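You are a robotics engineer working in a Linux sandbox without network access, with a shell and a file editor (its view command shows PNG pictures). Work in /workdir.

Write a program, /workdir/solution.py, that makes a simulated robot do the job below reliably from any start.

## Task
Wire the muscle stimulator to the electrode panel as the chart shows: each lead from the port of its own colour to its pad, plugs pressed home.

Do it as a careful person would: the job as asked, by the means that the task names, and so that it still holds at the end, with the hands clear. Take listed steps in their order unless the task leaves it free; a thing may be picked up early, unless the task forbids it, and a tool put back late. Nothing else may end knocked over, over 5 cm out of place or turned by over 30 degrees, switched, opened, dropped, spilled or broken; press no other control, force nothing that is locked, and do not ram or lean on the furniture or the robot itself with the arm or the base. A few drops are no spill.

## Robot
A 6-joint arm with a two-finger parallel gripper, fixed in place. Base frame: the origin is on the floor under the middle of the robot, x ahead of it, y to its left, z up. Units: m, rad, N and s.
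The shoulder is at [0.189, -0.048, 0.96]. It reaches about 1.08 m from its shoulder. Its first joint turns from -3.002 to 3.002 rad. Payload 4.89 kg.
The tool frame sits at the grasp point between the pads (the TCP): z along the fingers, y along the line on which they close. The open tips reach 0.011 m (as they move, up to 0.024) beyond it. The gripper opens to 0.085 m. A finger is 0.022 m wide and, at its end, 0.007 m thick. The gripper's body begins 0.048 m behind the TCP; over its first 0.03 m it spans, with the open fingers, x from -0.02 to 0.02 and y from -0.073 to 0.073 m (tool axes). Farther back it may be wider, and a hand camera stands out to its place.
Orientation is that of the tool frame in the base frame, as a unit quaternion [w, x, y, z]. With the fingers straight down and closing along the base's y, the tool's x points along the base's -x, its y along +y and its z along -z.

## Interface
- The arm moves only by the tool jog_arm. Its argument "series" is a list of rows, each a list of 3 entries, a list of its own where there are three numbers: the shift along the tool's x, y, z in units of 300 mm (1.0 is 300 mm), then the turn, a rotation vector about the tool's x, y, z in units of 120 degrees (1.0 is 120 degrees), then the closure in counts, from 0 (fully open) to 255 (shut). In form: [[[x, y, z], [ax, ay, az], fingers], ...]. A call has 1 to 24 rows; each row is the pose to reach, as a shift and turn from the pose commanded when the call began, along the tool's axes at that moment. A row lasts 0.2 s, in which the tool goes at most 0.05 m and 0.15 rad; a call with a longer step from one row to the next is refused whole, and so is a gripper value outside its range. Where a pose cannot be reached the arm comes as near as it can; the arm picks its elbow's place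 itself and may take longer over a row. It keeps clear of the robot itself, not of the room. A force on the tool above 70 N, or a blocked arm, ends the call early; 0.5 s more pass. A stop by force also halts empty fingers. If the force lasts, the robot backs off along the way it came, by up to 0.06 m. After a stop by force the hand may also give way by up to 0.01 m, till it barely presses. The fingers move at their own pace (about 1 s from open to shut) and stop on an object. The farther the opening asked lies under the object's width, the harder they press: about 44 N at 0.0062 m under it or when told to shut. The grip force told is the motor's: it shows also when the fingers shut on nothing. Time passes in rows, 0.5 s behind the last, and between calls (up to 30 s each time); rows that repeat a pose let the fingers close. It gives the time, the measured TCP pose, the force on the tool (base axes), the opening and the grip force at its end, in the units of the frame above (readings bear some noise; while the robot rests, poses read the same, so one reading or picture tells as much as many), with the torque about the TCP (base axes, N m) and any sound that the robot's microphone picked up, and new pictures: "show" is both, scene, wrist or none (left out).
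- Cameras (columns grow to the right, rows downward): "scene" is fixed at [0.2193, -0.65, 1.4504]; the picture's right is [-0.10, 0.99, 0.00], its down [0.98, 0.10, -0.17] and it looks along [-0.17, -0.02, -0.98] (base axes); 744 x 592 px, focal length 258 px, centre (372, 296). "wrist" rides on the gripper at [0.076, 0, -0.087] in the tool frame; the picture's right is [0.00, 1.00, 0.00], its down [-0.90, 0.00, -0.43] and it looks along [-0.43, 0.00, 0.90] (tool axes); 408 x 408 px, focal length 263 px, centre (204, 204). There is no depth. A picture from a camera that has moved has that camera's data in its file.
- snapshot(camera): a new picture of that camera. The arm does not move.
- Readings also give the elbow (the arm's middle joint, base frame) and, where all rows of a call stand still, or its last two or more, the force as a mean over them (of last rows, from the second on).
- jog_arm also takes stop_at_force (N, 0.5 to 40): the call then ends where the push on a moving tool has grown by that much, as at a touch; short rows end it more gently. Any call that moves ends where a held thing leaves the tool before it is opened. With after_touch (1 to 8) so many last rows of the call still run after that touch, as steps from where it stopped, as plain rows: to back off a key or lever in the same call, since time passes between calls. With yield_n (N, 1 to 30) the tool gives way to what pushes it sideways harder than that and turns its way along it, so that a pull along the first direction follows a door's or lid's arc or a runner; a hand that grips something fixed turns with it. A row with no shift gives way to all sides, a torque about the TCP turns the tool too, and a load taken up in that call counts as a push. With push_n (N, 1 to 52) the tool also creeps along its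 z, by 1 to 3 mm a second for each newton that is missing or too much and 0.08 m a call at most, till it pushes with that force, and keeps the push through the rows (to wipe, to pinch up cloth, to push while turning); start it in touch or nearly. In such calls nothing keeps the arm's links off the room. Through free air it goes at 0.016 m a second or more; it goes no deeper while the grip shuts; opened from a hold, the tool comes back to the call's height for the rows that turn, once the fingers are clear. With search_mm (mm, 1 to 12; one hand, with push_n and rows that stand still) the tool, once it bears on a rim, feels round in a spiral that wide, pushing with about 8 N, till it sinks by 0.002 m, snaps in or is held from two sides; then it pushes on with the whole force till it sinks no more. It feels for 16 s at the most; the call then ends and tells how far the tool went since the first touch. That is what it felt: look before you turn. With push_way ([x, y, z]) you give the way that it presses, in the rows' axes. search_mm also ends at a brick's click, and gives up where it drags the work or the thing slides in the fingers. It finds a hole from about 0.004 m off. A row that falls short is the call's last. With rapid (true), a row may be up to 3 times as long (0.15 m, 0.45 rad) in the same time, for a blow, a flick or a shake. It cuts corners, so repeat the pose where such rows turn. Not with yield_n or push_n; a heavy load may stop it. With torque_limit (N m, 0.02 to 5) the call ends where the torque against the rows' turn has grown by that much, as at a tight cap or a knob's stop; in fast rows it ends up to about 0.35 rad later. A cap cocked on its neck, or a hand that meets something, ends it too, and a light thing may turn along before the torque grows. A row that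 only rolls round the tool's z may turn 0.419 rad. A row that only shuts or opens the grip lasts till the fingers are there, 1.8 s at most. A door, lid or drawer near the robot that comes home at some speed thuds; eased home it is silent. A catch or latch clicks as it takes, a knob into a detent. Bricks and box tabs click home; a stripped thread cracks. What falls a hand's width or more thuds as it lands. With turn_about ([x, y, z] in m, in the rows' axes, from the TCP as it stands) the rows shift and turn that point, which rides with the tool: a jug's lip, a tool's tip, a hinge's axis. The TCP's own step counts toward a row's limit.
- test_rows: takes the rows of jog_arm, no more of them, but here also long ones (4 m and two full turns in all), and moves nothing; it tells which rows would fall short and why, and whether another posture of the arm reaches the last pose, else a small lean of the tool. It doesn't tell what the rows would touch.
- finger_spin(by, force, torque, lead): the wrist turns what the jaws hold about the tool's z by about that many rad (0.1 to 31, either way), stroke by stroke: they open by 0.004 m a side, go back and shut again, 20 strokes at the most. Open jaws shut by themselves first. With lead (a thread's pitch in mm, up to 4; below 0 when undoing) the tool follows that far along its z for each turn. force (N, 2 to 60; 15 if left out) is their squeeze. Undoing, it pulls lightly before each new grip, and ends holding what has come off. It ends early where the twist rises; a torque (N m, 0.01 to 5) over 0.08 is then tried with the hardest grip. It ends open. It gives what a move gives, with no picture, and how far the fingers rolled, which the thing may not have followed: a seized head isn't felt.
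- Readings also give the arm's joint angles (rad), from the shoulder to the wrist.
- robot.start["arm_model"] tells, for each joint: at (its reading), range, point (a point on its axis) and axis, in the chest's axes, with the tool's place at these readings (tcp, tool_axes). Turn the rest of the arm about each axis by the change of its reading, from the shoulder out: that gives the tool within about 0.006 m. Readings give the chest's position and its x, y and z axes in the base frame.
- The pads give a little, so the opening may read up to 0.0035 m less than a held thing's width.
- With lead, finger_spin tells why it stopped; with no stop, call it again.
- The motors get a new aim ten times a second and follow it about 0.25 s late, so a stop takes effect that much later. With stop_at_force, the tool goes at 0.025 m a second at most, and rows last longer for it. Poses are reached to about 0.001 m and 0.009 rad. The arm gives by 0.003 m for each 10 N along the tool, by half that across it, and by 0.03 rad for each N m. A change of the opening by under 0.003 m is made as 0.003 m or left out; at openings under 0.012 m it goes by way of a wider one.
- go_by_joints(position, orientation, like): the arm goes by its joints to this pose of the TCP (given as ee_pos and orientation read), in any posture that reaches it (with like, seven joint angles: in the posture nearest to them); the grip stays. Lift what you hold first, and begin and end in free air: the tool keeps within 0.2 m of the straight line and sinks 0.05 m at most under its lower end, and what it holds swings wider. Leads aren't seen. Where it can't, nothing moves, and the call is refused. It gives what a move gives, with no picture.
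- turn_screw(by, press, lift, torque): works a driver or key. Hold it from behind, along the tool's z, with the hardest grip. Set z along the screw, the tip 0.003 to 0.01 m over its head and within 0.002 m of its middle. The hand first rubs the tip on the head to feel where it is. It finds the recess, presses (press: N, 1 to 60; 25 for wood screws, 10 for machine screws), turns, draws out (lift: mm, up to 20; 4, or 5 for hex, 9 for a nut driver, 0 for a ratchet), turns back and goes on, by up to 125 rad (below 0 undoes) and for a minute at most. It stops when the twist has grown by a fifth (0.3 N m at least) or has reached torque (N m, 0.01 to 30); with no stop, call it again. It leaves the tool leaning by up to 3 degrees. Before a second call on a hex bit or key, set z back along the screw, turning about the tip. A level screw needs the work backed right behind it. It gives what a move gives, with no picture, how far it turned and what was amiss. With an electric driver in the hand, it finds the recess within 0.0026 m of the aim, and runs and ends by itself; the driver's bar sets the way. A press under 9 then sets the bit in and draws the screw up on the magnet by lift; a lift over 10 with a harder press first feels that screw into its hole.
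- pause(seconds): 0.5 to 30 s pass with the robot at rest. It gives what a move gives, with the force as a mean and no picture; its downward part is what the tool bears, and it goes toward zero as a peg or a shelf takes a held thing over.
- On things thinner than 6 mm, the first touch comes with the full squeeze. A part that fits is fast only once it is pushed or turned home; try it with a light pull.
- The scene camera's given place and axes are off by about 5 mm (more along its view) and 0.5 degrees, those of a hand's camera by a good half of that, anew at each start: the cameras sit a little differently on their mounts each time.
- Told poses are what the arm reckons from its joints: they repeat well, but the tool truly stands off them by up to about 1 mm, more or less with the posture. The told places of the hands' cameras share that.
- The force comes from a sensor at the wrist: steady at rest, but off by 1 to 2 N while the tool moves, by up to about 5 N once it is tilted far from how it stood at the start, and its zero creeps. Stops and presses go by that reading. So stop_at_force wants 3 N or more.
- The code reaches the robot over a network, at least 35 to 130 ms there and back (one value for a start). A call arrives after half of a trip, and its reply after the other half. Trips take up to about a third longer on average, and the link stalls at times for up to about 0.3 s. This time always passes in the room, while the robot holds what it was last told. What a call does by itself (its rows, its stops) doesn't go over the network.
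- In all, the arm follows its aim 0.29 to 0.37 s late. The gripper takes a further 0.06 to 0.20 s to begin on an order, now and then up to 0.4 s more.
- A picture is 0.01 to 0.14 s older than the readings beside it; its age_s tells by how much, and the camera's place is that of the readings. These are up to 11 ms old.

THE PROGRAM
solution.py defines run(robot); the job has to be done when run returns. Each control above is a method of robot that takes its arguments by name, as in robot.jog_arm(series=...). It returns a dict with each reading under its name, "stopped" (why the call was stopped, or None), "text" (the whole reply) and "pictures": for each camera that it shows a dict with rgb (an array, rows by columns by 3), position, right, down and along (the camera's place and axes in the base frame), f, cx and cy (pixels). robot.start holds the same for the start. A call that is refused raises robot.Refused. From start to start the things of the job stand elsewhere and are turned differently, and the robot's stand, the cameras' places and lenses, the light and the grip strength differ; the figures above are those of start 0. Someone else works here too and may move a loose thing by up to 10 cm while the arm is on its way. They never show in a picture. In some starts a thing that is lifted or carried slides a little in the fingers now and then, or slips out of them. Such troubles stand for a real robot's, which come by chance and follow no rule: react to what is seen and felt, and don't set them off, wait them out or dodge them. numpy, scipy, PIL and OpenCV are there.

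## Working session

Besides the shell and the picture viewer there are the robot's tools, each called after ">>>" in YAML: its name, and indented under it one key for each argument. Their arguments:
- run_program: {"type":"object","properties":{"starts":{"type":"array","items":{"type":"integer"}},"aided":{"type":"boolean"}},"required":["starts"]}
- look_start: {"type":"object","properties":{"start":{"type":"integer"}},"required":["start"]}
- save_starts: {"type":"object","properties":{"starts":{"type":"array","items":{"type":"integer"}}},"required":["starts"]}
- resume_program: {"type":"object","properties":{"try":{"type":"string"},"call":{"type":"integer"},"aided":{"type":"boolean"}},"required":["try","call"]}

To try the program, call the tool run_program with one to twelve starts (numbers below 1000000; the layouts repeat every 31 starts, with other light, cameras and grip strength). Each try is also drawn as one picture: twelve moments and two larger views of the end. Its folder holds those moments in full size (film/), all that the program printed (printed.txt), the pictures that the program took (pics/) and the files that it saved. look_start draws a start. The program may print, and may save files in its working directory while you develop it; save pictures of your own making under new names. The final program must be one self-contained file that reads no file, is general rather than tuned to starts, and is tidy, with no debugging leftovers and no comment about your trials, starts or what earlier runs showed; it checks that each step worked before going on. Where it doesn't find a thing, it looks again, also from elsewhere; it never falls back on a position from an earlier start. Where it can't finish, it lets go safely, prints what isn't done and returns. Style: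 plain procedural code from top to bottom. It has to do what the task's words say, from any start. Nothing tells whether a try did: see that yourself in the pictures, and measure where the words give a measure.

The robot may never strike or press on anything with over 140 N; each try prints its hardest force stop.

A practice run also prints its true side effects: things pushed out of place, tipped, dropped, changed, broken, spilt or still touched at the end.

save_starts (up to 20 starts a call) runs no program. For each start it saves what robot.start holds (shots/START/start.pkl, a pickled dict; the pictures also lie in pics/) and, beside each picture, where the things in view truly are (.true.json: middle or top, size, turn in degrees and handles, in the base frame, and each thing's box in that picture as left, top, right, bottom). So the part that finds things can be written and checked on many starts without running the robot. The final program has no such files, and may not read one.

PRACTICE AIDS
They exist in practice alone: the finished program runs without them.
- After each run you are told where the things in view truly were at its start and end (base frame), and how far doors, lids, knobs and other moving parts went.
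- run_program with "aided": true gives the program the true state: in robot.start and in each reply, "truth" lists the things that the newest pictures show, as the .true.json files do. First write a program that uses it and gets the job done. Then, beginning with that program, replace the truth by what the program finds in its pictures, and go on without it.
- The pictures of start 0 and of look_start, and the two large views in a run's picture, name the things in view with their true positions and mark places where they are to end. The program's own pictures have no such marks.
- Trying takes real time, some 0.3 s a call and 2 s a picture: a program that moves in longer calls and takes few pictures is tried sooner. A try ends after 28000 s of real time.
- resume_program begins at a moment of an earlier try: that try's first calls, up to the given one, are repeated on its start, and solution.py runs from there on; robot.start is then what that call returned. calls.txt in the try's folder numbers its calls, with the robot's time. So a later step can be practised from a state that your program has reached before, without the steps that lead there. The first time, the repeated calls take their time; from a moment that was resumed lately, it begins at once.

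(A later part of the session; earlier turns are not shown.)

View /workdir/v/a.png

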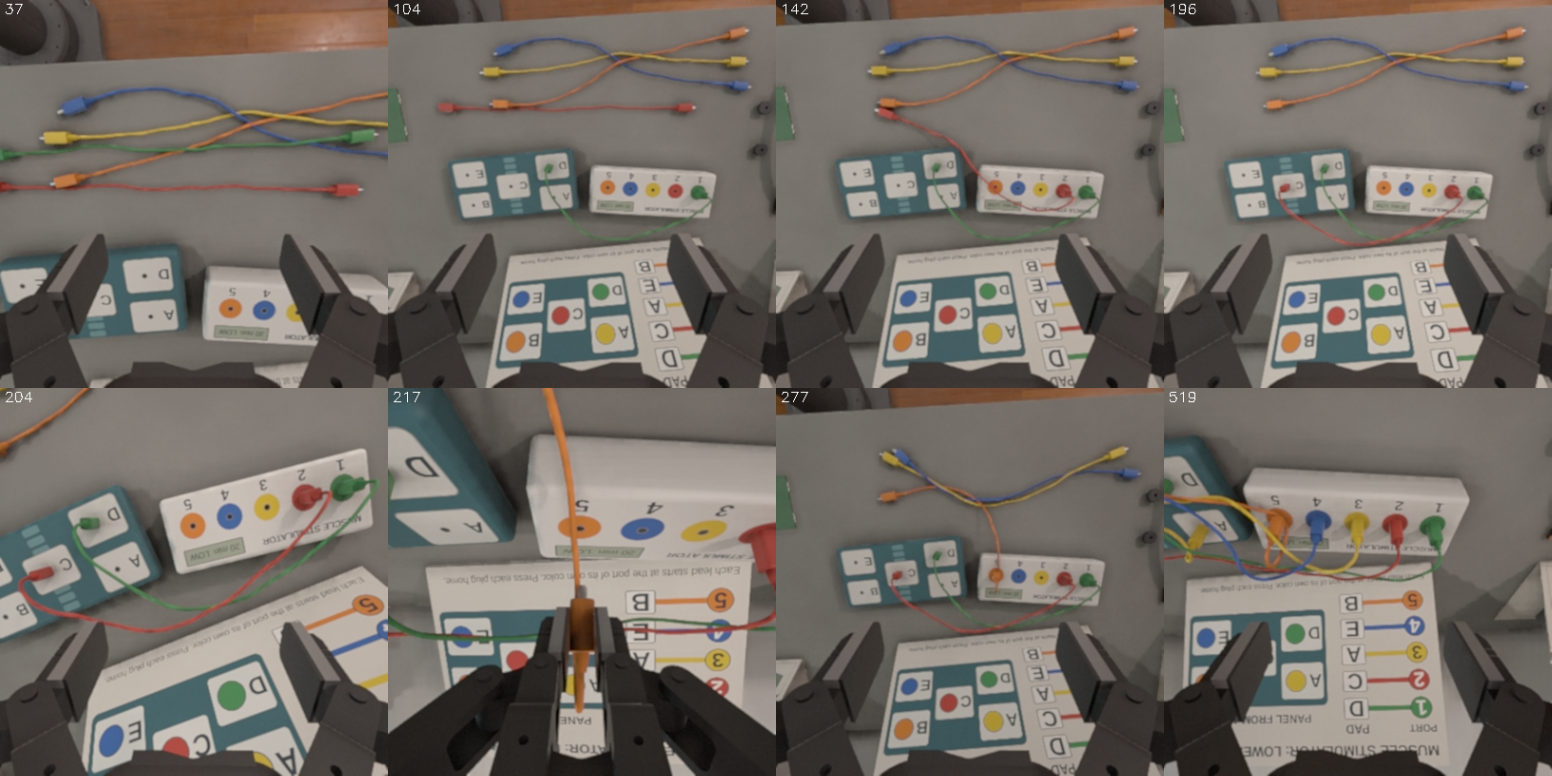

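```bash
cd /workdir && wc -l parts/* && cat parts/a_head.py parts/b_boxes.py
```

```text
  260 parts/a_head.py
  303 parts/b_boxes.py
  226 parts/c_plugs.py
  139 parts/d_room.py
  729 parts/e_work.py
   25 parts/z_run.py
 1682 total
"""Wire the muscle stimulator to the electrode panel as the chart shows.

The hand camera finds the two boxes, calibrates itself on their sockets and reads the chart.  Each plug is
taken off the table with the hand leaning back, so that a quarter turn stands it upright over its socket.
A hand pose is [x, y, z, heading, pitch]: the heading points to the camera's side of the hand, the fingers
lean towards it by the pitch, and they always close along a level line.
"""
import itertools
from collections import Counter
from types import SimpleNamespace

import cv2
import numpy as np
from scipy import ndimage, optimize, sparse, spatial
from scipy.sparse.csgraph import dijkstra
from scipy.spatial.transform import Rotation

UP = np.array([0.0, 0.0, 1.0])

# The arm and its hand
ARM_BASE = np.array([0.06, 0.0, 0.96])
UPPER_ARM, FOREARM, ARM_OFFSET, WRIST_LINK, HAND_LENGTH = 0.425, 0.392, 0.134, 0.1, 0.242
CAMERA_AT = np.array([0.076, 0.0, -0.087])
CAMERA_TILT = 0.445
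PAD_TIP, PAD_HALF_WIDTH = 0.024, 0.011
OPEN, SHUT = 0, 255
LIGHT_TOUCH = 6

# The boxes, in their own axes (to the right, to the back)
STIMULATOR = SimpleNamespace(
    name="stimulator", half=(0.12, 0.045), height=0.045, blank=(0.022, -0.028),
    holes=np.array([[0.044 * k, -0.007] for k in range(-2, 3)]))
PANEL = SimpleNamespace(
    name="panel", half=(0.125, 0.0625), height=0.032, blank=(0.005, -0.037),
    holes=np.array([[-0.077, 0.031], [0.087, 0.031], [0.005, 0.0], [-0.077, -0.031], [0.087, -0.031]]))
PAD_NAMES = "ABCDE"

# A plug, from its body's middle
BODY_HALF, PLUG_HALF, PIN_LENGTH, COLLAR_LENGTH = 0.014, 0.007, 0.010, 0.010
LEAD_LENGTH, LEAD_RADIUS, PIN_WIDTH = 0.42, 0.002, 0.003
SUNK, HOME_WITHIN = 0.002, 0.0013

# Fruitless tries in a row after which a lead is put off, after which it is given up, and tries in all
PUT_OFF, MOST_TRIES, MOST_ROUNDS = 6, 12, 45

# What the program knows at present
S = SimpleNamespace()


class GiveUp(Exception):
    """The job cannot be carried on."""


# ---------------------------------------------------------------- geometry

def unit(v):
    return np.asarray(v, float) / np.linalg.norm(v)


def level(angle):
    return np.array([np.cos(angle), np.sin(angle), 0.0])


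def bearing(v):
    return np.arctan2(v[1], v[0])


def wrap(angle):
    return (angle + np.pi) % (2 * np.pi) - np.pi


def circle(radius):
    return radius * np.array([level(angle) for angle in np.linspace(0, 2 * np.pi, 20, endpoint=False)])


def axes(pose):
    """The tool's axes as columns."""
    h, c, s = level(pose[3]), np.cos(pose[4]), np.sin(pose[4])
    return np.column_stack([c * h + s * UP, [h[1], -h[0], 0.0], s * h - c * UP])


def shifted(pose, by):
    return np.r_[pose[:3] + by, pose[3:]]


def arm_posture(pose):
    """Joint angles and the places of the wrist's joints, or None out of reach."""
    R = axes(pose)
    z = R[:, 2]
    wrist = pose[:3] - HAND_LENGTH * z
    reach = np.hypot(*(wrist - ARM_BASE)[:2])
    if reach < 2 * ARM_OFFSET:
        return None
    pan = bearing(wrist - ARM_BASE) - np.arcsin(ARM_OFFSET / reach)
    out, side = level(pan), level(pan + np.pi / 2)
    link = unit(np.cross(z, side))
    knuckle = wrist - WRIST_LINK * link
    r, h = (knuckle - ARM_BASE) @ out, knuckle[2] - ARM_BASE[2]
    cosine = (r * r + h * h - UPPER_ARM ** 2 - FOREARM ** 2) / (2 * UPPER_ARM * FOREARM)
    if abs(cosine) > 0.98:
        return None
    elbow = np.arccos(cosine)
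    shoulder = np.arctan2(r, h) - np.arctan2(FOREARM * np.sin(elbow), UPPER_ARM + FOREARM * cosine)
    joints = np.array([pan, shoulder, elbow, shoulder + elbow + np.arctan2(link[2], link @ out),
                       np.arccos(z @ side), np.arctan2(R[:, 0] @ np.cross(link, z), -R[:, 0] @ link)])
    if (joints < S.joint_range[:, 0] + 0.02).any() or (joints > S.joint_range[:, 1] - 0.02).any():
        return None
    elbow_at = ARM_BASE + UPPER_ARM * (np.sin(shoulder) * out + np.cos(shoulder) * UP)
    return SimpleNamespace(joints=joints, wrist=wrist, knuckle=knuckle, side=side, elbow=elbow_at)


def unwound(pose):
    """The pose with its heading counted from straight away from the robot, which the wrist cannot pass."""
    wrist = pose[:3] - HAND_LENGTH * axes(pose)[:, 2] - ARM_BASE
    pan = bearing(wrist) - np.arcsin(min(1.0, ARM_OFFSET / np.hypot(wrist[0], wrist[1])))
    return np.r_[pose[:3], pan + (pose[3] - pan) % (2 * np.pi), pose[4]]


def line(start, end, step=0.04, turn=0.12):
    """Poses from the start to the end, a row apart."""
    start, end = unwound(start), unwound(end)
    count = max(np.linalg.norm(end[:3] - start[:3]) / step, np.linalg.norm(end[3:] - start[3:]) / turn, 1)
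    return list(np.linspace(start, end, int(np.ceil(count)) + 1)[1:])


# ---------------------------------------------------------------- moving

def tool():
    """The measured place and axes of the tool."""
    w, x, y, z = S.reading["orientation"]
    return np.array(S.reading["ee_pos"], float), Rotation.from_quat([x, y, z, w]).as_matrix()


def here():
    place, R = tool()
    heading = bearing(R[:, 1]) + np.pi / 2
    return np.r_[place, heading, np.arctan2(R[:, 2] @ level(heading), -R[2, 2])]


def jog(rows, **options):
    S.reading = S.robot.jog_arm(series=rows, **options)
    return S.reading


def follow(poses, **options):
    """Run through the poses; False if the arm was stopped on the way."""
    for first in range(0, len(poses), 20):
        place, R = tool()
        rows = [[list(R.T @ (pose[:3] - place) / 0.3),
                 list(Rotation.from_matrix(R.T @ axes(pose)).as_rotvec() / np.radians(120)), S.grip]
                for pose in poses[first:first + 20]]
        if jog(rows, **options)["stopped"] or "out of reach" in S.reading["text"]:
            return False
    return True


def route(start, *stops, step=0.04):
    poses = []
    for stop in stops:
        poses += line(poses[-1] if poses else start, stop, step)
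    return poses


def move(*stops, step=0.04, **options):
    poses = route(here(), *stops, step=step)
    return follow(poses + poses[-1:], **options)


def set_grip(count):
    S.grip = count
    jog([[[0, 0, 0], [0, 0, 0], count]])


def press(force, rows=4):
    """Push straight down with a force; True if a plug is heard to snap."""
    reply = jog([[[0, 0, 0], [0, 0, 0], S.grip]] * rows, push_n=force, push_way=list(tool()[1].T @ -UP))
    return any(row.startswith("heard") and ("snap" in row or "click" in row) for row in reply["text"].splitlines())


def grip_for(gap):
    return int(round(np.interp(gap, [0.0, 0.0163, 0.0284, 0.085], [255, 205, 170, 0])))


# ---------------------------------------------------------------- pictures

def snapshot():
    picture = S.robot.snapshot(camera="wrist")["pictures"]["wrist"]
    return SimpleNamespace(
        rgb=np.asarray(picture["rgb"], np.float32), f=picture["f"], centre=np.array([picture["cx"], picture["cy"]]),
        told_place=np.array(picture["position"], float), gap=S.reading["finger_gap"], tool=tool(),
        told_axes=np.column_stack([picture[k] for k in ("right", "down", "along")]))


def camera(view, mount=None):
    """The camera's place and axes, corrected for how it sits on its mount."""
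    mount = S.mount if mount is None else mount
    return view.told_place + view.told_axes @ mount[:3], view.told_axes @ Rotation.from_rotvec(mount[3:]).as_matrix()


def project(view, points, mount=None):
    """Column and row of each point."""
    place, R = camera(view, mount)
    local = (points - place) @ R
    return view.centre - 0.5 + view.f * local[..., :2] / np.maximum(local[..., 2:], 1e-3)


def on_plane(view, pixels, height):
    """Where the pixels' rays meet a level plane."""
    place, R = camera(view)
    pixels = (np.asarray(pixels, float) + 0.5 - view.centre) / view.f
    rays = np.concatenate([pixels, np.ones_like(pixels[..., :1])], -1) @ R.T
    return place + rays * (height - place[2]) / np.minimum(rays[..., 2:], -0.05)


def sample(view, image, points):
    """The image's values at a grid of points, and where these are in the picture and not behind the fingers."""
    pixels = project(view, points).astype(np.float32)
    values = cv2.remap(image, pixels, None, cv2.INTER_LINEAR, borderMode=cv2.BORDER_REPLICATE)
    return values, cv2.remap(unhidden(view), pixels, None, cv2.INTER_NEAREST) > 0


def plane_grid(origin, yaw, half_x, half_y, cell):
    """A level grid of points: columns along the yaw, rows to its left."""
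    nx, ny = int(round(half_x / cell)), int(round(half_y / cell))
    x, y = np.meshgrid(np.arange(-nx, nx + 1) * cell, np.arange(-ny, ny + 1) * cell)
    return origin + x[..., None] * level(yaw) + y[..., None] * level(yaw + np.pi / 2)


def hand_blocks(gap):
    """The corners of the convex pieces that make up the fingers and the palm, in the tool's frame."""
    g = gap / 2
    tip = PAD_TIP - 0.013 * (gap / 0.085) ** 3
    elbow = 0.064 + 0.012 * gap / 0.085
    outlines = [(PAD_HALF_WIDTH, [(g, tip), (g + 0.007, tip), (g + 0.007, tip - 0.038), (g, tip - 0.038)]),
                (PAD_HALF_WIDTH, [(g + 0.007, tip - 0.006), (g + 0.0135, tip - 0.007), (g + 0.0135, tip - 0.04),
                                  (g + 0.007, tip - 0.04)]),
                (0.0135, [(g + 0.007, tip - 0.037), (g + 0.027, tip - 0.046), (elbow, -0.066), (0.04, -0.08),
                          (0.02, -0.06)]),
                (0.0195, [(g, tip - 0.04), (g + 0.012, tip - 0.04), (0.02, -0.083), (0.007, -0.083)]),
                (0.018, [(0.0, -0.048), (0.022, -0.048), (0.04, -0.08), (0.0, -0.08)])]
    return [np.array([(x, side * y, z) for x in (-half, half) for y, z in outline])
            for half, outline in outlines for side in (-1, 1)]


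def unhidden(view):
    """1 where the picture does not show the robot's own hand."""
    if not hasattr(view, "free"):
        view.free = np.ones(view.rgb.shape[:2], np.uint8)
        place, R = view.tool
        for block in hand_blocks(view.gap):
            outline = cv2.convexHull(np.round(project(view, place + block @ R.T)).astype(np.int32))
            cv2.fillConvexPoly(view.free, outline, 0)
    return view.free


def viewpoint(target, distance, heading, slant=0.0):
    """The pose whose camera sees the target above the fingers, from a slant on the heading's side."""
    pose = np.array([0.0, 0.0, 0.0, heading, CAMERA_TILT - 0.22 - slant])
    eye = target + distance * (np.cos(slant) * UP + np.sin(slant) * level(heading))
    return shifted(pose, eye - axes(pose) @ CAMERA_AT)


# ---------------------------------------------------------------- the two boxes

def box_points(box, local):
    """Points on a box's top, from its own axes."""
    local = np.asarray(local, float)
    return box.top + local[..., :1] * level(box.yaw) + local[..., 1:2] * level(box.yaw + np.pi / 2)


def face_pattern(kind, cell):
    """How white and how colourful a box's top looks, with a rim of table around it."""
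    x, y, _ = np.moveaxis(plane_grid(np.zeros(3), 0.0, kind.half[0] + 0.004, kind.half[1] + 0.004, cell / 3), -1, 0)

    def patch(at_x, at_y, half_x, half_y):
        return (abs(x - at_x) < half_x) & (abs(y - at_y) < half_y)

    face = np.full(x.shape + (2,), (0.4, 0.0), np.float32)
    face[patch(0, 0, *kind.half)] = (1.0, 0.0) if kind is STIMULATOR else (0.2, 0.25)
    if kind is STIMULATOR:
        face[patch(0.07, 0.029, 0.036, 0.01)] = (0.5, 0.1)
        face[patch(-0.048, 0.031, 0.06, 0.004)] = (0.6, 0.0)
    for hole_x, hole_y in kind.holes:
        if kind is STIMULATOR:
            face[np.hypot(x - hole_x, y - hole_y) < 0.015] = (0.2, 0.45)
            face[patch(hole_x, hole_y - 0.025, 0.004, 0.006)] = (0.6, 0.0)
        else:
            face[patch(hole_x - 0.005, hole_y, 0.031, 0.024)] = (1.0, 0.0)
            face[patch(hole_x - 0.025, hole_y, 0.006, 0.007)] = (0.5, 0.0)
        face[np.hypot(x - hole_x, y - hole_y) < 0.003] = (0.1, 0.0)
    rows, columns = (2 * (n // 6) + 1 for n in x.shape)
    return cv2.resize(face, (columns, rows), interpolation=cv2.INTER_AREA)


def match_box(view, kind, around, span, yaws, cell=0.004):
    """The best match of a box's top on the level of the given point, within the span of it."""
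    low, high = view.rgb.min(2), view.rgb.max(2)
    look = cv2.GaussianBlur(np.dstack([low, high - low]), (0, 0), 0.7)
    pattern = face_pattern(kind, cell)
    rows, columns = pattern.shape[:2]
    best = SimpleNamespace(kind=kind, score=-1.0, top=around, yaw=yaws[0])
    for yaw in yaws:
        grid = plane_grid(around, yaw, span + columns // 2 * cell, span + rows // 2 * cell, cell)
        values, seen = sample(view, look, grid)
        if not seen.any():
            continue
        values[~seen] = values[seen].mean(0)
        scores = cv2.matchTemplate(values, pattern, cv2.TM_CCOEFF_NORMED)
        share = cv2.blur(seen.astype(np.float32), (columns, rows))[rows // 2:, columns // 2:]
        scores[share[:scores.shape[0], :scores.shape[1]] < 0.5] = -1
        _, score, _, (column, row) = cv2.minMaxLoc(scores)
        if score > best.score:
            best = SimpleNamespace(kind=kind, score=score, top=grid[row + rows // 2, column + columns // 2], yaw=yaw)
    return best


def find_holes(view, box):
    """The pixels of the open sockets that lie where the box is believed to have them, by their numbers."""
    found = {}
    for number, hole in enumerate(box_points(box, box.kind.holes)):
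        grid = plane_grid(hole, box.yaw, 0.013, 0.013, 0.0005)
        values, seen = sample(view, view.rgb, grid)
        if not seen[10:-10, 10:-10].all():
            continue
        middle = np.median(values[seen], axis=0)
        shade = values @ middle / (middle @ middle)
        spot = cv2.GaussianBlur(shade, (0, 0), 3)[14:-14, 14:-14]
        row, column = np.add(np.unravel_index(spot.argmin(), spot.shape), 14)
        distance = np.linalg.norm(grid - grid[row, column], axis=-1)
        ring = shade[(distance > 0.0058) & (distance < 0.0075)]
        bright, dark = np.median(ring), spot.min()
        if dark > 0.8 * bright or np.percentile(ring, 5) < bright - 0.4 * (bright - dark):
            continue
        weight = np.clip(bright - 0.25 * (bright - dark) - shade, 0, None) * (distance < 0.0055)
        found[number] = project(view, (grid * weight[..., None]).sum((0, 1)) / weight.sum())
    return found


def locate_box(view, guess, span, turn):
    """The box near a guess, placed by its sockets; None where the picture does not show it."""
    box = match_box(view, guess.kind, guess.top, span, guess.yaw + np.arange(-turn, turn + 0.01, 0.06))
    box = match_box(view, box.kind, box.top, 0.008, box.yaw + np.arange(-0.06, 0.07, 0.015), 0.002)
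    if box.score < 0.45:
        return None
    box.holes = find_holes(view, box)
    if box.holes:
        seen = on_plane(view, list(box.holes.values()), box.top[2]) @ [1, 1j, 0]
        drawn = box.kind.holes[list(box.holes)] @ [1, 1j]
        if len(box.holes) > 1:
            box.yaw = np.angle(((seen - seen.mean()) * np.conj(drawn - drawn.mean())).sum())
        middle = seen.mean() - drawn.mean() * np.exp(1j * box.yaw)
        box.top = np.array([middle.real, middle.imag, box.top[2]])
    return box


def search_boxes():
    """Sweep the camera round the robot, and yield both boxes whenever it has seen one of them better."""
    start = bearing(here()[:3] - ARM_BASE)
    stations = [(0.58, start + swing) for swing in (0.0, -0.6, 0.6, -1.2, 1.2, -1.8, 1.8, -2.4, 2.4)]
    stations += [(0.68, start + swing) for swing in (0.3, -0.3, 0.9, -0.9, 1.5, -1.5)]
    found = {}
    while stations:
        reach, way = stations.pop(0)
        pose = np.r_[ARM_BASE + reach * level(way) + 0.2 * UP, way + np.pi, 0.0]
        if arm_posture(pose) is None:
            continue
        now = here()
        pans = np.linspace(bearing(now[:3] - ARM_BASE), way, 5)[1:]
        if not move(np.r_[now[:2], max(now[2], pose[2] - 0.05), now[3:]],
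                    *[np.r_[ARM_BASE + reach * level(pan) + 0.2 * UP, pan + np.pi, 0.0] for pan in pans]):
            continue
        view, better = snapshot(), False
        for kind in (STIMULATOR, PANEL):
            ahead = pose[:3] + 0.15 * level(way)
            yaws = np.arange(0, 2 * np.pi, 0.13)
            box = max((match_box(view, kind, np.r_[ahead[:2], height + kind.height], 0.45, yaws, 0.006)
                       for height in (0.68, 0.74, 0.8)), key=lambda b: b.score)
            box = max((match_box(view, kind, on_plane(view, project(view, box.top), box.top[2] + rise), 0.012,
                                 box.yaw + flip + np.arange(-0.1, 0.11, 0.025), 0.002)
                       for rise in np.arange(-0.03, 0.031, 0.01) for flip in (0, np.pi)), key=lambda b: b.score)
            log("scan", kind.name, round(box.score, 2), box.top.round(3), round(box.yaw, 2))
            if box.score > (found[kind.name].score - 0.03 if kind.name in found else 0.58):
                if not found:
                    stations[:0] = [(0.64, bearing(box.top - ARM_BASE) + swing) for swing in (0.0, 0.35, -0.35)]
                found[kind.name], better = box, True
        if better and len(found) == 2 and np.linalg.norm(found["stimulator"].top - found["panel"].top) < 0.5:
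            yield [found["stimulator"], found["panel"]]


def fit_mount(sightings, felt=None):
    """The camera's mount, the table's height and the boxes' places that best explain the sockets seen."""
    def unpack(x):
        return [SimpleNamespace(kind=box.kind, top=np.r_[x[7 + 3 * k:9 + 3 * k], x[6] + box.kind.height],
                                yaw=x[9 + 3 * k]) for k, box in enumerate(S.boxes)]

    def misses(x):
        boxes = unpack(x)
        pixels = [project(view, box_points(boxes[k], boxes[k].kind.holes[list(holes)]), x[:6])
                  - np.array(list(holes.values())) for k, view, holes in sightings]
        known = np.r_[x[:3] / 0.003, x[3:6] / 0.005, 0.0 if felt is None else (x[6] - felt) / 0.0001]
        return np.r_[np.concatenate(pixels).ravel(), 0.5 * known]

    first = np.r_[S.mount, felt or S.table, np.ravel([[*box.top[:2], box.yaw] for box in S.boxes])]
    fit = optimize.least_squares(misses, first, x_scale=0.001, loss="soft_l1", f_scale=0.7)
    return fit.x[:6], fit.x[6], unpack(fit.x), np.sqrt(np.mean(fit.fun[:-7] ** 2))


def set_bench():
    """The middle of the two boxes on the table, and the way from there towards the robot's side."""
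    first, second = S.boxes
    S.middle = np.r_[(first.top + second.top)[:2] / 2, S.table]
    along = np.angle(np.exp(2j * np.array([first.yaw, second.yaw, bearing(second.top - first.top)])).sum()) / 2
    S.front = min((along + np.pi / 2, along - np.pi / 2), key=lambda way: level(way) @ (S.middle - ARM_BASE))


def bench(right, ahead, up=0.0):
    """A point to the right of and in front of the boxes' middle."""
    return S.middle + right * level(S.front + np.pi / 2) + ahead * level(S.front) + up * UP


def socket(k, number):
    return box_points(S.boxes[k], S.boxes[k].kind.holes[number])


def sockets_of(colour):
    """A lead's port and pad, each as (box, number)."""
    return [(0, colour), (1, S.pads[colour])]


def free_sockets(colour):
    return [where for where in sockets_of(colour) if where not in S.filled]


def anchors(colour):
    """The places at which a lead is plugged in."""
    return [socket(*where) for where in sockets_of(colour) if where in S.filled]


def feel_table(box):
    """The table's height, by a touch on a box's top with the hand leaning as it does to plug in."""
    pose = corner_pose(box_points(box, box.kind.blank), S.front, -np.pi / 4)
    if not travel(shifted(pose, 0.05 * UP)):
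        return np.nan
    move(shifted(pose, 0.01 * UP), stop_at_force=5)
    move(shifted(pose, -0.006 * UP), stop_at_force=5)
    press(LIGHT_TOUCH)
    felt = S.table + here()[2] - pose[2]
    log("felt", round(felt, 4), S.reading["force"])
    rise_clear()
    return felt


def calibrate():
    """Look at the sockets from several sides and touch the boxes, to learn the camera's mount and the heights."""
    for _ in range(3):
        sightings = []
        for k, (turn, slant) in itertools.product((0, 1), ((0.0, 0.0), (-0.8, 0.45), (0.8, 0.45))):
            view = look(S.boxes[k].top, 0.28, S.front + turn, slant)
            guesses = [SimpleNamespace(kind=S.boxes[k].kind, top=S.boxes[k].top, yaw=S.boxes[k].yaw + flip)
                       for flip in (0, np.pi) if view]
            box = max(filter(None, (locate_box(view, guess, 0.12, 0.5) for guess in guesses)),
                      key=lambda box: box.score, default=None)
            if box and len(box.holes) >= 4:
                S.boxes[k] = box
                sightings.append((k, view, box.holes))
        if {k for k, _, _ in sightings} != {0, 1}:
            return False
        mount, table, boxes, miss = fit_mount(sightings)
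        log("mount", mount, table, miss)
        if len(sightings) < 4 or miss > 0.4:
            continue
        S.mount, S.table, S.boxes = mount, table, boxes
        set_bench()
        set_grip(SHUT)
        felt = np.array([feel_table(box) for box in S.boxes[::-1]])[::-1]
        set_grip(OPEN)
        if np.ptp(felt) < 0.0025 and abs(felt.mean() - S.table) < 0.008:
            S.mount, S.table, S.boxes, miss = fit_mount(sightings, felt.mean())
            log("mount", S.mount, S.table, miss)
            for box, table in zip(S.boxes, felt):
                box.top[2] = table + box.kind.height
            set_bench()
            discs = np.array([socket(0, number) + circle(0.009) for number in range(5)])
            shades = np.concatenate([sample(view, tint(view), discs)[0] for k, view, _ in sightings if k == 0], 1)
            S.palette = np.median(shades, axis=1) @ [1, 1j]
            return True
    return False


def find_bench():
    for S.boxes in search_boxes():
        S.table = max(box.top[2] - box.kind.height for box in S.boxes)
        set_bench()
        if calibrate():
            return
    raise GiveUp("the stimulator and the panel were not found")


# ---------------------------------------------------------------- colours and the chart

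def unbleach(shades, bleached):
    """Restore overexposed colours: strengthen the pale ones, and give white patches the colour of their rims."""
    shades = shades * (1 + bleached * np.interp(abs(shades), [0.14, 0.24, 0.4, 0.65], [0, 1.2, 0.6, 0]))
    patches, count = ndimage.label((bleached > 0.5) & (abs(shades) < 0.42))
    rims = np.where(patches, 0, ndimage.grey_dilation(patches, 3)).ravel()
    real, imaginary, size = (np.bincount(rims, part.ravel(), count + 1) for part in (shades.real, shades.imag, rims > 0))
    around = ((real + 1j * imaginary) / np.maximum(size, 1))[patches]
    return np.where((patches > 0) & (abs(around) > 0.3), 0.6 * np.exp(1j * np.angle(around)), shades)


def tint(view):
    """Each pixel's place on the colour wheel, with the light's cast taken out."""
    if not hasattr(view, "tint"):
        rgb = cv2.GaussianBlur(view.rgb, (0, 0), 0.6)
        bleached = np.clip((rgb.max(2) - 240) / 12, 0, 1)
        for limit in (0.3, 0.12):
            high, low = rgb.max(2), rgb.min(2)
            grey = rgb[(high - low < limit * high) & (high > 45) & (low < 240)]
            if len(grey) > 500:
                rgb = rgb / np.median(grey / grey.mean(1, keepdims=True), axis=0)
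        shades = unbleach(rgb @ np.exp(2j * np.pi / 3 * np.arange(3)) / (rgb.max(2) + 10), bleached)
        view.tint = np.dstack([shades.real, shades.imag]).astype(np.float32)
    return view.tint


def colour_shares(shades):
    """How fully each pixel has each port's colour, from 0 to 1."""
    ratio = (shades @ [1, 1j])[..., None] / S.palette
    off = abs(np.angle(ratio))
    return (np.minimum(abs(ratio), 1) * (off <= np.minimum(off.min(-1, keepdims=True), 0.35))).astype(np.float32)


def chart_dots(view):
    """The pixels of the five coloured dots in the chart's drawing of the panel, or None."""
    shades = tint(view) @ [1, 1j]
    shares = colour_shares(tint(view))
    teal = (abs(shades) > 0.2) & (abs(wrap(np.angle(shades) - np.radians(190))) < 0.35)
    for outline in cv2.findContours(teal.astype(np.uint8), cv2.RETR_EXTERNAL, cv2.CHAIN_APPROX_SIMPLE)[0]:
        drawing = cv2.fillConvexPoly(np.zeros(teal.shape, np.uint8), cv2.convexHull(outline), 1)
        if drawing.sum() < 1500:
            continue
        dots = [ndimage.binary_opening((shares[..., colour] > 0.6) & (drawing > 0), iterations=2)
                for colour in range(5)]
        if all(0.008 < dot.sum() / drawing.sum() < 0.06 and ndimage.label(dot)[1] == 1 for dot in dots):
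            return np.array([ndimage.center_of_mass(dot)[::-1] for dot in dots])
    return None


def read_chart():
    """The pad of each colour."""
    for right, distance in ((0.05, 0.42), (0.2, 0.42), (-0.12, 0.42), (0.05, 0.55), (0.35, 0.5), (-0.3, 0.5)):
        view = look(bench(right, -0.16, 0.13), distance, S.front, 0.9)
        dots = chart_dots(view) if view else None
        if dots is None:
            continue
        rays = np.c_[(dots - view.centre) / view.f, np.ones(5)] @ camera(view)[1].T
        drawn = np.c_[rays @ level(S.front + np.pi / 2), rays[:, 2]] / (rays @ -level(S.front))[:, None]
        drawn, holes = [(points - points.mean(0)) / points.std(0) for points in (drawn, PANEL.holes)]
        misses = spatial.distance.cdist(drawn, holes)
        colours, pads = optimize.linear_sum_assignment(misses)
        if misses[colours, pads].max() < 0.75:
            return pads.tolist()
    raise GiveUp("the chart could not be read")
```

```bash
cd /workdir && cat parts/c_plugs.py parts/d_room.py
```

```text
# ---------------------------------------------------------------- plugs and leads in the pictures

def plug_axes(plug):
    """Columns: towards the pin, across, and the third way."""
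    return Rotation.from_euler("ZYX", [plug.yaw, -plug.rise, plug.roll]).as_matrix()


def table_map(views, centre, half_x, half_y):
    """The loose colours on the table from above in millimetre cells, each from the nearest camera that sees it."""
    grid = plane_grid(np.r_[centre[:2], S.table + PLUG_HALF], S.front + np.pi / 2, half_x, half_y, 0.001)
    shares, nearest = np.zeros(grid.shape[:2] + (5,), np.float32), np.full(grid.shape[:2], np.inf)
    bare = np.zeros(grid.shape[:2], bool)
    for view in views:
        shades, seen = sample(view, tint(view), grid)
        distance = np.where(seen, np.linalg.norm(grid - camera(view)[0], axis=-1), np.inf)
        nearer = distance < nearest
        shares[nearer], bare[nearer] = colour_shares(shades[nearer]), np.linalg.norm(shades[nearer], axis=-1) < 0.2
        nearest = np.minimum(nearest, distance)
        for colour in range(5):
            fixed = np.zeros(view.rgb.shape[:2], np.uint8)
            rims = [socket(0, colour) + circle(0.017)]
            rims += [socket(*where) + np.vstack([circle(0.011), circle(0.011) + 0.04 * UP])
                     for where in sockets_of(colour) if where in S.filled]
            for rim in rims:
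                cv2.fillConvexPoly(fixed, cv2.convexHull(np.round(project(view, rim)).astype(np.int32)), 1)
            shares[nearer & (sample(view, fixed, grid)[0] > 0), colour] = 0
    return SimpleNamespace(grid=grid, shares=shares, bare=bare, views=views)


def cell_of(chart, points):
    """Row and column of points on a table map."""
    offset = (np.asarray(points) - chart.grid[0, 0]) / 0.001
    return np.stack([offset @ unit(chart.grid[1, 0] - chart.grid[0, 0]),
                     offset @ unit(chart.grid[0, 1] - chart.grid[0, 0])])


def spot_plugs(chart, colour):
    """Plug-shaped patches of a colour with a lead at one end, the likeliest first."""
    share = chart.shares[..., colour]
    blob = cv2.GaussianBlur(share, (0, 0), 4.5)
    peaks = (blob == cv2.dilate(blob, np.ones((25, 25)))) & (blob > 0.5) & (blob > cv2.blur(share, (45, 45)) + 0.25)
    share = cv2.GaussianBlur(share, (0, 0), 0.8)
    yaws = np.arange(0, 2 * np.pi, 0.1)
    starts = np.array(list(itertools.product(np.arange(-8, 9, 2.0), (-1.5, 0.0, 1.5)))) @ [1, 1j]

    def under(peak, alongs, acrosses):
        offsets = np.add.outer(np.asarray(alongs), 1j * np.asarray(acrosses))
        spots = (starts[:, None, None] + offsets) * np.exp(1j * yaws)[:, None, None, None]
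        return ndimage.map_coordinates(share, [peak[0] + spots.imag, peak[1] + spots.real], order=1)

    plugs = []
    for peak in np.argwhere(peaks):
        body = under(peak, range(-12, 13, 3), (-4.5, 0, 4.5)).mean((2, 3))
        sides = under(peak, range(-12, 13, 4), (-13, 13)).mean((2, 3))
        ahead = under(peak, (20, 23, 26), (-4, 0, 4)).mean((2, 3))
        shoulders = under(peak, (-21, -25), (-9, 9)).mean((2, 3))
        tail = under(peak, range(-34, -17, 4), (-3, -1.5, 0, 1.5, 3)).max(3).mean(2)
        scores = body - sides - 0.7 * ahead - 0.7 * shoulders + 0.4 * tail
        turn, start = np.unravel_index(scores.argmax(), scores.shape)
        yaw = yaws[turn] + bearing(chart.grid[0, 1] - chart.grid[0, 0])
        centre = chart.grid[tuple(peak)] + 0.001 * (starts[start].real * level(yaw)
                                                    + starts[start].imag * level(yaw + np.pi / 2))
        if scores.max() > 0.7 and (centre - S.middle) @ level(S.front) > -0.11:
            plugs.append(SimpleNamespace(colour=colour, centre=centre, yaw=yaw, rise=0.0, roll=0.0,
                                         score=scores.max()))
    plugs.sort(key=lambda plug: -plug.score)
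    return [plug for k, plug in enumerate(plugs)
            if all(np.linalg.norm(plug.centre - other.centre) > 0.02 for other in plugs[:k])]


def outline_patch(view, colour, centre, R, margin, held=False):
    """The pixels about a plug that can tell where its outline is, with their share of its colour.

    Unless the plug is held, the fingers and the ring of its own colour round its port are left out.
    """
    ends = project(view, centre + np.outer([BODY_HALF + 0.002, -BODY_HALF - 0.003], R[:, 0]))
    scale = view.f / np.linalg.norm(centre - camera(view)[0])
    near = np.zeros(view.rgb.shape[:2], np.uint8)
    cv2.line(near, *[tuple(int(c) for c in end.round()) for end in ends], 1, int(2 * scale * (PLUG_HALF + margin)))
    rows, columns = np.nonzero(near if held else near * unhidden(view))
    shares = colour_shares(tint(view)[rows, columns])
    own = shares[:, colour]
    port = socket(0, colour)
    off_ring = np.linalg.norm(on_plane(view, np.c_[columns, rows], port[2]) - port, axis=1) > 0.017
    usable = ((shares.max(1) < 0.4) | (own > 0)) & (off_ring | held)
    full = max(0.5, np.percentile(own, 85)) if len(own) else 1.0
    return view, np.c_[columns, rows][usable].astype(float), np.minimum(own[usable] / full, 1)


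def outline_misses(patch, centre, R, swell):
    """How far the outline of a plug in this pose is from the colours of a patch, pixel by pixel."""
    view, pixels, share = patch
    corners = np.array(list(itertools.product((-1, 1), repeat=3))) * (np.array([BODY_HALF, PLUG_HALF, PLUG_HALF]) - 0.001)
    scale = view.f / ((centre - camera(view)[0]) @ camera(view)[1][:, 2])
    drawn = project(view, centre + corners @ R.T)
    hull = drawn[cv2.convexHull(drawn.astype(np.float32), returnPoints=False)[:, 0]]
    edges = np.roll(hull, -1, axis=0) - hull
    normals = np.c_[edges[:, 1], -edges[:, 0]] / np.linalg.norm(edges, axis=1, keepdims=True).clip(1e-6)
    body = (pixels @ normals.T - (hull * normals).sum(1)).max(1) - 0.001 * scale
    root, end = project(view, centre - np.outer([BODY_HALF, BODY_HALF + 0.025], R[:, 0]))
    part = np.clip((pixels - root) @ (end - root) / ((end - root) @ (end - root) + 1e-6), 0, 1)
    radius = np.interp(part, [0.0, 0.3, 0.5], [0.0036, 0.003, LEAD_RADIUS])
    collar = np.linalg.norm(pixels - root - part[:, None] * (end - root), axis=1) - radius * scale
    return 0.5 - 0.5 * np.tanh((np.minimum(body, collar) - swell) / 1.3) - share


def fit_plug(plug, views):
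    """The pose of a loose plug that fits its outlines in the views; its misfit is near 0 if all agree.

    A slight rise is only believed if one of the views is from the side.
    """
    def build(x):
        height = floor + PLUG_HALF + BODY_HALF * abs(np.sin(x[4])) + x[2]
        return SimpleNamespace(colour=plug.colour, centre=np.r_[x[:2], height], yaw=x[3], rise=x[4], roll=x[5])

    def misses(x):
        posed = build(x)
        lying = [x[2] / 0.004, x[4] / 0.15, x[5] / 0.2, (x[6] - 0.5) / 0.5]
        return np.concatenate([outline_misses(patch, posed.centre, plug_axes(posed), x[6]) for patch in patches]
                              + [0.4 * np.array(lying)])

    floor = ground(plug.centre)
    x = np.r_[plug.centre[:2], max(plug.centre[2] - floor - PLUG_HALF, 0.001), plug.yaw, plug.rise, plug.roll, 0.5]
    for margin in (0.009, 0.005):
        patches = [outline_patch(view, plug.colour, build(x).centre, plug_axes(build(x)), margin) for view in views]
        patches = [patch for patch in patches if len(patch[2]) > 60]
        fit = optimize.least_squares(misses, x, x_scale=[0.001] * 3 + [0.1] * 3 + [0.5], loss="soft_l1", f_scale=0.3,
                                     bounds=([-np.inf, -np.inf, 0] + [-np.inf] * 3 + [-1], [np.inf] * 6 + [2]), max_nfev=25)
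        x = fit.x
    fitted = build(x)
    if all(abs(unit(fitted.centre - camera(view)[0]) @ level(fitted.yaw + np.pi / 2)) < 0.7 for view in views):
        fitted.rise *= fitted.rise ** 2 / (fitted.rise ** 2 + 0.17 ** 2)
    fitted.views = views
    fitted.misfit = np.sqrt(np.mean(fit.fun[:-4] ** 2)) if patches else 1.0
    return fitted


def fits(colour, misfit):
    """Whether an outline fits well enough; the more tries on its lead have come to nothing, the less is asked."""
    return misfit < 0.225 + 0.02 * np.clip(S.tries[colour] - 1, 0, 5)


def measure_plug(plug, views):
    """A spotted plug's pose in space: first its height along the nearest camera's ray, then the full fit."""
    def coloured(view, centre, yaw, length=0.012, width=0.004):
        shades, seen = sample(view, tint(view), plane_grid(centre, yaw, length, width, 0.004))
        return colour_shares(shades)[..., plug.colour].mean() * (seen.mean() > 0.75)

    views = sorted((view for view in views if coloured(view, plug.centre, plug.yaw, 0.024, 0.016)),
                   key=lambda view: np.linalg.norm(camera(view)[0] - plug.centre))[:3]
    if not views:
        return None
    places = [on_plane(views[0], project(views[0], plug.centre), S.table + PLUG_HALF + lift)
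              for lift in np.arange(0, 0.07, 0.004)]
    plug.centre = max(places, key=lambda place: sum(coloured(view, place, plug.yaw) for view in views) - 2 * place[2])
    score, plug = plug.score, fit_plug(plug, views)
    plug.doubt = plug.misfit - 0.2 * score + 0.1 * ((plug.centre - S.middle) @ level(S.front) < 0)
    inside, around = (coloured(views[0], plug.centre, plug.yaw, *size) for size in ((0.008, 0.004), (0.024, 0.016)))
    plausible = inside > 0.55 and 0 < around < 0.6 * inside and box_distance(plug.centre) > 0.002
    return plug if plausible and fits(plug.colour, plug.misfit) else None


def slide_along(patch, centre, R, outside):
    """How far along its axis a plug stands from where it is believed to be, and the misfit there.

    The plug's colour outside its outline counts by the given weight, since a thing behind it may have the same.
    """
    slides = np.arange(-0.012, 0.0121, 0.0005)
    misses = np.array([outline_misses(patch, centre + slide * R[:, 0], R, 0.3) for slide in slides])
    misfits = np.sqrt(np.mean(np.maximum(misses, -outside * misses) ** 2, axis=1))
    return slides[misfits.argmin()], misfits.min()


def seen_at(chart, point, height):
    """Where a point appears on another level, to the camera from which the map has it."""
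    view = min(chart.views, key=lambda view: np.linalg.norm(camera(view)[0] - point))
    return on_plane(view, project(view, point), height)


def follow_lead(chart, plug):
    """Points along the lead that leaves a plug, on the table or on a box, each with the bearing back to the plug."""
    share = cv2.GaussianBlur(chart.shares[..., plug.colour], (0, 0), 1.2)
    root = plug.centre - (BODY_HALF + COLLAR_LENGTH) * plug_axes(plug)[:, 0]
    point, way, spots = seen_at(chart, root, S.table + PLUG_HALF), plug.yaw, []
    for _ in range(16 if anchors(plug.colour) else 26):
        ways = way + np.linspace(-0.5, 0.5, 21)
        steps = point - np.multiply.outer([0.006, 0.012, 0.018, 0.024], [level(way) for way in ways])
        found = [0.5, 0.5, 0.2, 0.2] @ ndimage.map_coordinates(share, cell_of(chart, steps), order=1)
        way, point = ways[found.argmax()], steps[1, found.argmax()]
        if found.max() < 0.15 or any(np.linalg.norm(point - anchor) < 0.08 for anchor in anchors(plug.colour)):
            break
        floor = max(ground(seen_at(chart, point, box.top[2])) for box in S.boxes)
        spots.append((seen_at(chart, point, floor + LEAD_RADIUS), way))
    return spots


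def far_end(view, colour, origin):
    """Points near the farthest place from the origin at which a lead is seen on the table, each with its bearing."""
    chart = table_map([view], bench(0.0, 0.16), 0.52, 0.27)
    thin = (chart.shares[..., colour] > 0.35) & (cv2.blur(chart.bare.astype(np.float32), (51, 51)) > 0.55)
    pieces = ndimage.label(cv2.dilate(thin.astype(np.uint8), np.ones((21, 21))))[0]
    points = chart.grid[thin & (pieces == np.bincount(pieces[thin], minlength=1).argmax())]
    tip = max(points, key=lambda point: np.linalg.norm(point - origin), default=origin)
    bands = [points[abs(np.linalg.norm(points - tip, axis=1) - back) < 0.005] for back in np.arange(0.005, 0.09, 0.012)]
    middles = [band.mean(0) for band in bands if len(band)]
    return [(point, bearing(outer - inner)) for outer, point, inner in zip(middles, middles[1:], middles[2:])]


def covered_length(chart, ends):
    """For how many millimetres the lead between two plugs is hidden under other loose leads."""
    colour = ends[0].colour
    loose = [other for other in range(5) if other != colour and len(free_sockets(other)) == 2]
    own, foreign = chart.shares[..., colour], chart.shares[..., loose].sum(-1)
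    cost = np.where(foreign > 0.4, 1.0, np.where(own > 0.35, 0.0, 0.3)) + 1e-4
    cost[(chart.shares.sum(-1) > 0.4) & (foreign + own < 0.4)] = 0.01
    usable = cv2.dilate((chart.shares.sum(-1) > 0.3).astype(np.uint8), np.ones((5, 5))) > 0
    index = np.cumsum(usable).reshape(usable.shape) - 1
    links = [(index[a][both], index[b][both], (cost[a][both] + cost[b][both]) / 2)
             for a, b in ((np.s_[1:], np.s_[:-1]), (np.s_[:, 1:], np.s_[:, :-1])) for both in [usable[a] & usable[b]]]
    first, second, weights = (np.concatenate(column) for column in zip(*links))
    graph = sparse.csr_matrix((weights, (first, second)), shape=(usable.sum(),) * 2)
    cells = cell_of(chart, [plug.centre + 0.01 * level(plug.yaw) for plug in ends]).round().astype(int)
    source, target = index[tuple(np.clip(cells, 0, np.array(usable.shape)[:, None] - 1))]
    return min(dijkstra(graph, directed=False, indices=source)[target], 20.0)


# ---------------------------------------------------------------- keeping clear

def between(start, end, count):
    return np.linspace(np.asarray(start, float), np.asarray(end, float), count)


def hand_balls(gap):
    """Balls (x, y, z, radius) in the tool's frame that cover the hand; the fingers' have no radius."""
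    key = round(gap, 3)
    if key not in S.hands:
        points = []
        for block in hand_blocks(key):
            for face in np.split(block, 2):
                points += [between(a, b, int(np.linalg.norm(a - b) / 0.006) + 2)[1:]
                           for a, b in zip(face, np.roll(face, 1, axis=0))]
            points.append(sum(np.split(block, 2)) / 2)
        points = np.vstack(points)
        S.hands[key] = np.vstack([np.c_[points, np.zeros(len(points))],
                                  between([0, 0, -0.115, 0.04], [0, 0, -0.27, 0.044], 7),
                                  between([0.045, 0, -0.117, 0.008], [0.081, 0, -0.098, 0.019], 3),
                                  between([-0.042, 0, -0.096, 0.02], [-0.042, 0, -0.11, 0.02], 2)])
    return S.hands[key]


def body_balls(pose, gap):
    """Balls that cover the hand, the wrist and the forearm; None out of reach."""
    arm = arm_posture(pose)
    if arm is None:
        return None
    hand = hand_balls(gap)
    links = np.vstack([between(arm.wrist, arm.knuckle, 4), between(arm.knuckle, arm.knuckle - 0.15 * arm.side, 5),
                       between(arm.knuckle - 0.127 * arm.side, arm.elbow, 10)])
    return np.vstack([np.c_[pose[:3] + hand[:, :3] @ axes(pose).T, hand[:, 3]], np.c_[links, np.full(len(links), 0.05)]])


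def block_distance(points, centre, R, half):
    outside = abs((points - centre) @ R) - half
    return np.linalg.norm(np.maximum(outside, 0), axis=-1) + np.minimum(outside.max(-1), 0)


def box_distance(points):
    return np.min([block_distance(points, box.top - box.kind.height * UP, Rotation.from_rotvec(box.yaw * UP).as_matrix(),
                                  [*box.kind.half, box.kind.height]) for box in S.boxes], axis=0)


def ground(point):
    """The height of what a thing at this point would lie on."""
    tops = [box.top[2] for box in S.boxes if point[2] > box.top[2] - 0.01
            and (abs([(point - box.top) @ level(box.yaw + turn) for turn in (0, np.pi / 2)] / np.array(box.kind.half)) < 1).all()]
    return max(tops, default=S.table)


def hard_room(balls, plugs=()):
    """The least distance from the balls to the boxes, the charts behind them, and plugs; the table counts too."""
    points, radii = balls[:, :3], balls[:, 3]
    height = points[:, 2] - S.table
    corners = np.vstack([box_points(box, np.multiply(box.kind.half, [[1, 1], [-1, 1], [1, -1], [-1, -1]]))
                         for box in S.boxes])
    charts = points @ level(S.front) - (corners @ level(S.front)).min() + 0.45 * height + 0.025
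    distances = [box_distance(points), np.maximum(charts, height - 0.33), np.where(radii > 0, height - 0.005, height + 0.01)]
    distances += [block_distance(points, socket(*where) + 0.02 * UP, np.eye(3), [0.008, 0.008, 0.02]) for where in S.filled]
    for plug in plugs:
        R = plug_axes(plug)
        distances += [block_distance(points, plug.centre, R, [BODY_HALF, PLUG_HALF, PLUG_HALF]),
                      block_distance(points, plug.centre - 0.004 * R[:, 0], R, [BODY_HALF + 0.014, 0.003, 0.003])]
    return (np.min(distances, axis=0) - radii).min()


def arches():
    """Points about where the leads that are plugged in stand in the air."""
    points = []
    for colour in range(len(S.pads)):
        ends = [socket(*where) + 0.038 * UP for where in sockets_of(colour) if where in S.filled]
        if len(ends) == 2:
            height = np.sqrt(max(0.2 * LEAD_LENGTH ** 2 - np.sum((ends[1] - ends[0]) ** 2) / 4, 0.002))
            turn = np.linspace(0, np.pi, 30)[:, None]
            points.append(ends[0] + (ends[1] - ends[0]) * (1 - np.cos(turn)) / 2 + height * np.sin(turn) * UP)
        elif ends:
            points.append(between(ends[0], ends[0] + 0.08 * UP, 6))
    return np.vstack(points) if points else np.zeros((0, 3))


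def brushing(balls):
    """How much the balls crowd the standing leads."""
    points = arches()
    room = (spatial.distance.cdist(points, balls[:, :3]) - balls[:, 3]).min(1)
    return np.square(np.clip(1 - room / 0.035, 0, 2)).sum()


def hazard(poses, gap, hold=None):
    """The price of a way: for brushing leads, straining the held one, and nearing hard things."""
    prices = []
    for pose in poses:
        balls = body_balls(pose, gap)
        if balls is None:
            return np.inf
        strain = 0.0
        if hold:
            pin, body, collar = (pose[:3] + axes(pose) @ held_point(hold, along) for along in (0.022, 0.006, -0.024))
            balls = np.vstack([balls, np.r_[pin, 0.002], np.r_[body, 0.009]])
            for anchor in hold.anchors:
                strain = np.linalg.norm(collar - anchor - 0.038 * UP) - (LEAD_LENGTH - 0.07)
        prices.append(brushing(balls) + 20000 * max(0.0, 0.003 - hard_room(balls)) + 300 * max(0.0, strain))
    return max(prices) + 0.1 * sum(prices) + 0.01 * len(poses)


def best_way(start, end, gap, hold=None):
    """The stops of the least hazardous of a few ways, with its price; at need, one that draws the arm in."""
    best = np.inf, [end]
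    for rise, out in ((0, 0), (0.04, 0), (0.02, 0.06), (0.1, 0), (0.06, 0.12), (0.2, 0), (0.16, 0.12)):
        height = max(min(start[2], end[2]) + rise, min(max(start[2], end[2]), S.table + 0.14 + rise))
        stops = [shifted(pose, max(0.0, height - pose[2]) * UP + out * level(S.front)) for pose in (start, end)]
        stops = stops + [end] if rise else [end]
        price = hazard(route(start, *stops), gap, hold)
        best = min(best, (price, stops), key=lambda way: way[0])
        if best[0] < 1.0:
            break
    if best[0] > 200:
        stops = [shifted(pose, 0.1 * UP - 0.15 * level(bearing(pose[:3] - ARM_BASE))) for pose in (start, end)] + [end]
        best = min(best, (hazard(route(start, *stops), gap, hold), stops), key=lambda way: way[0])
    return best


def travel(end):
    """Go to a pose with the hand empty; False if there is no way or the arm was stopped."""
    price, stops = best_way(here(), end, S.reading["finger_gap"])
    if price > 1: log("travel", round(price, 1), len(stops))
    return price < 200 and move(*stops)


def look(target, distance, heading, slant=0.0):
    """A picture of the target from about there, or None."""
    for more, turn in itertools.product((0.0, 0.15, 0.3, 0.45), (0.0, 0.3, -0.3)):
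        pose = viewpoint(target, distance, heading + turn, slant + more)
        if hazard([pose], S.reading["finger_gap"]) < 3 and travel(pose):
            return snapshot()
    return None
```

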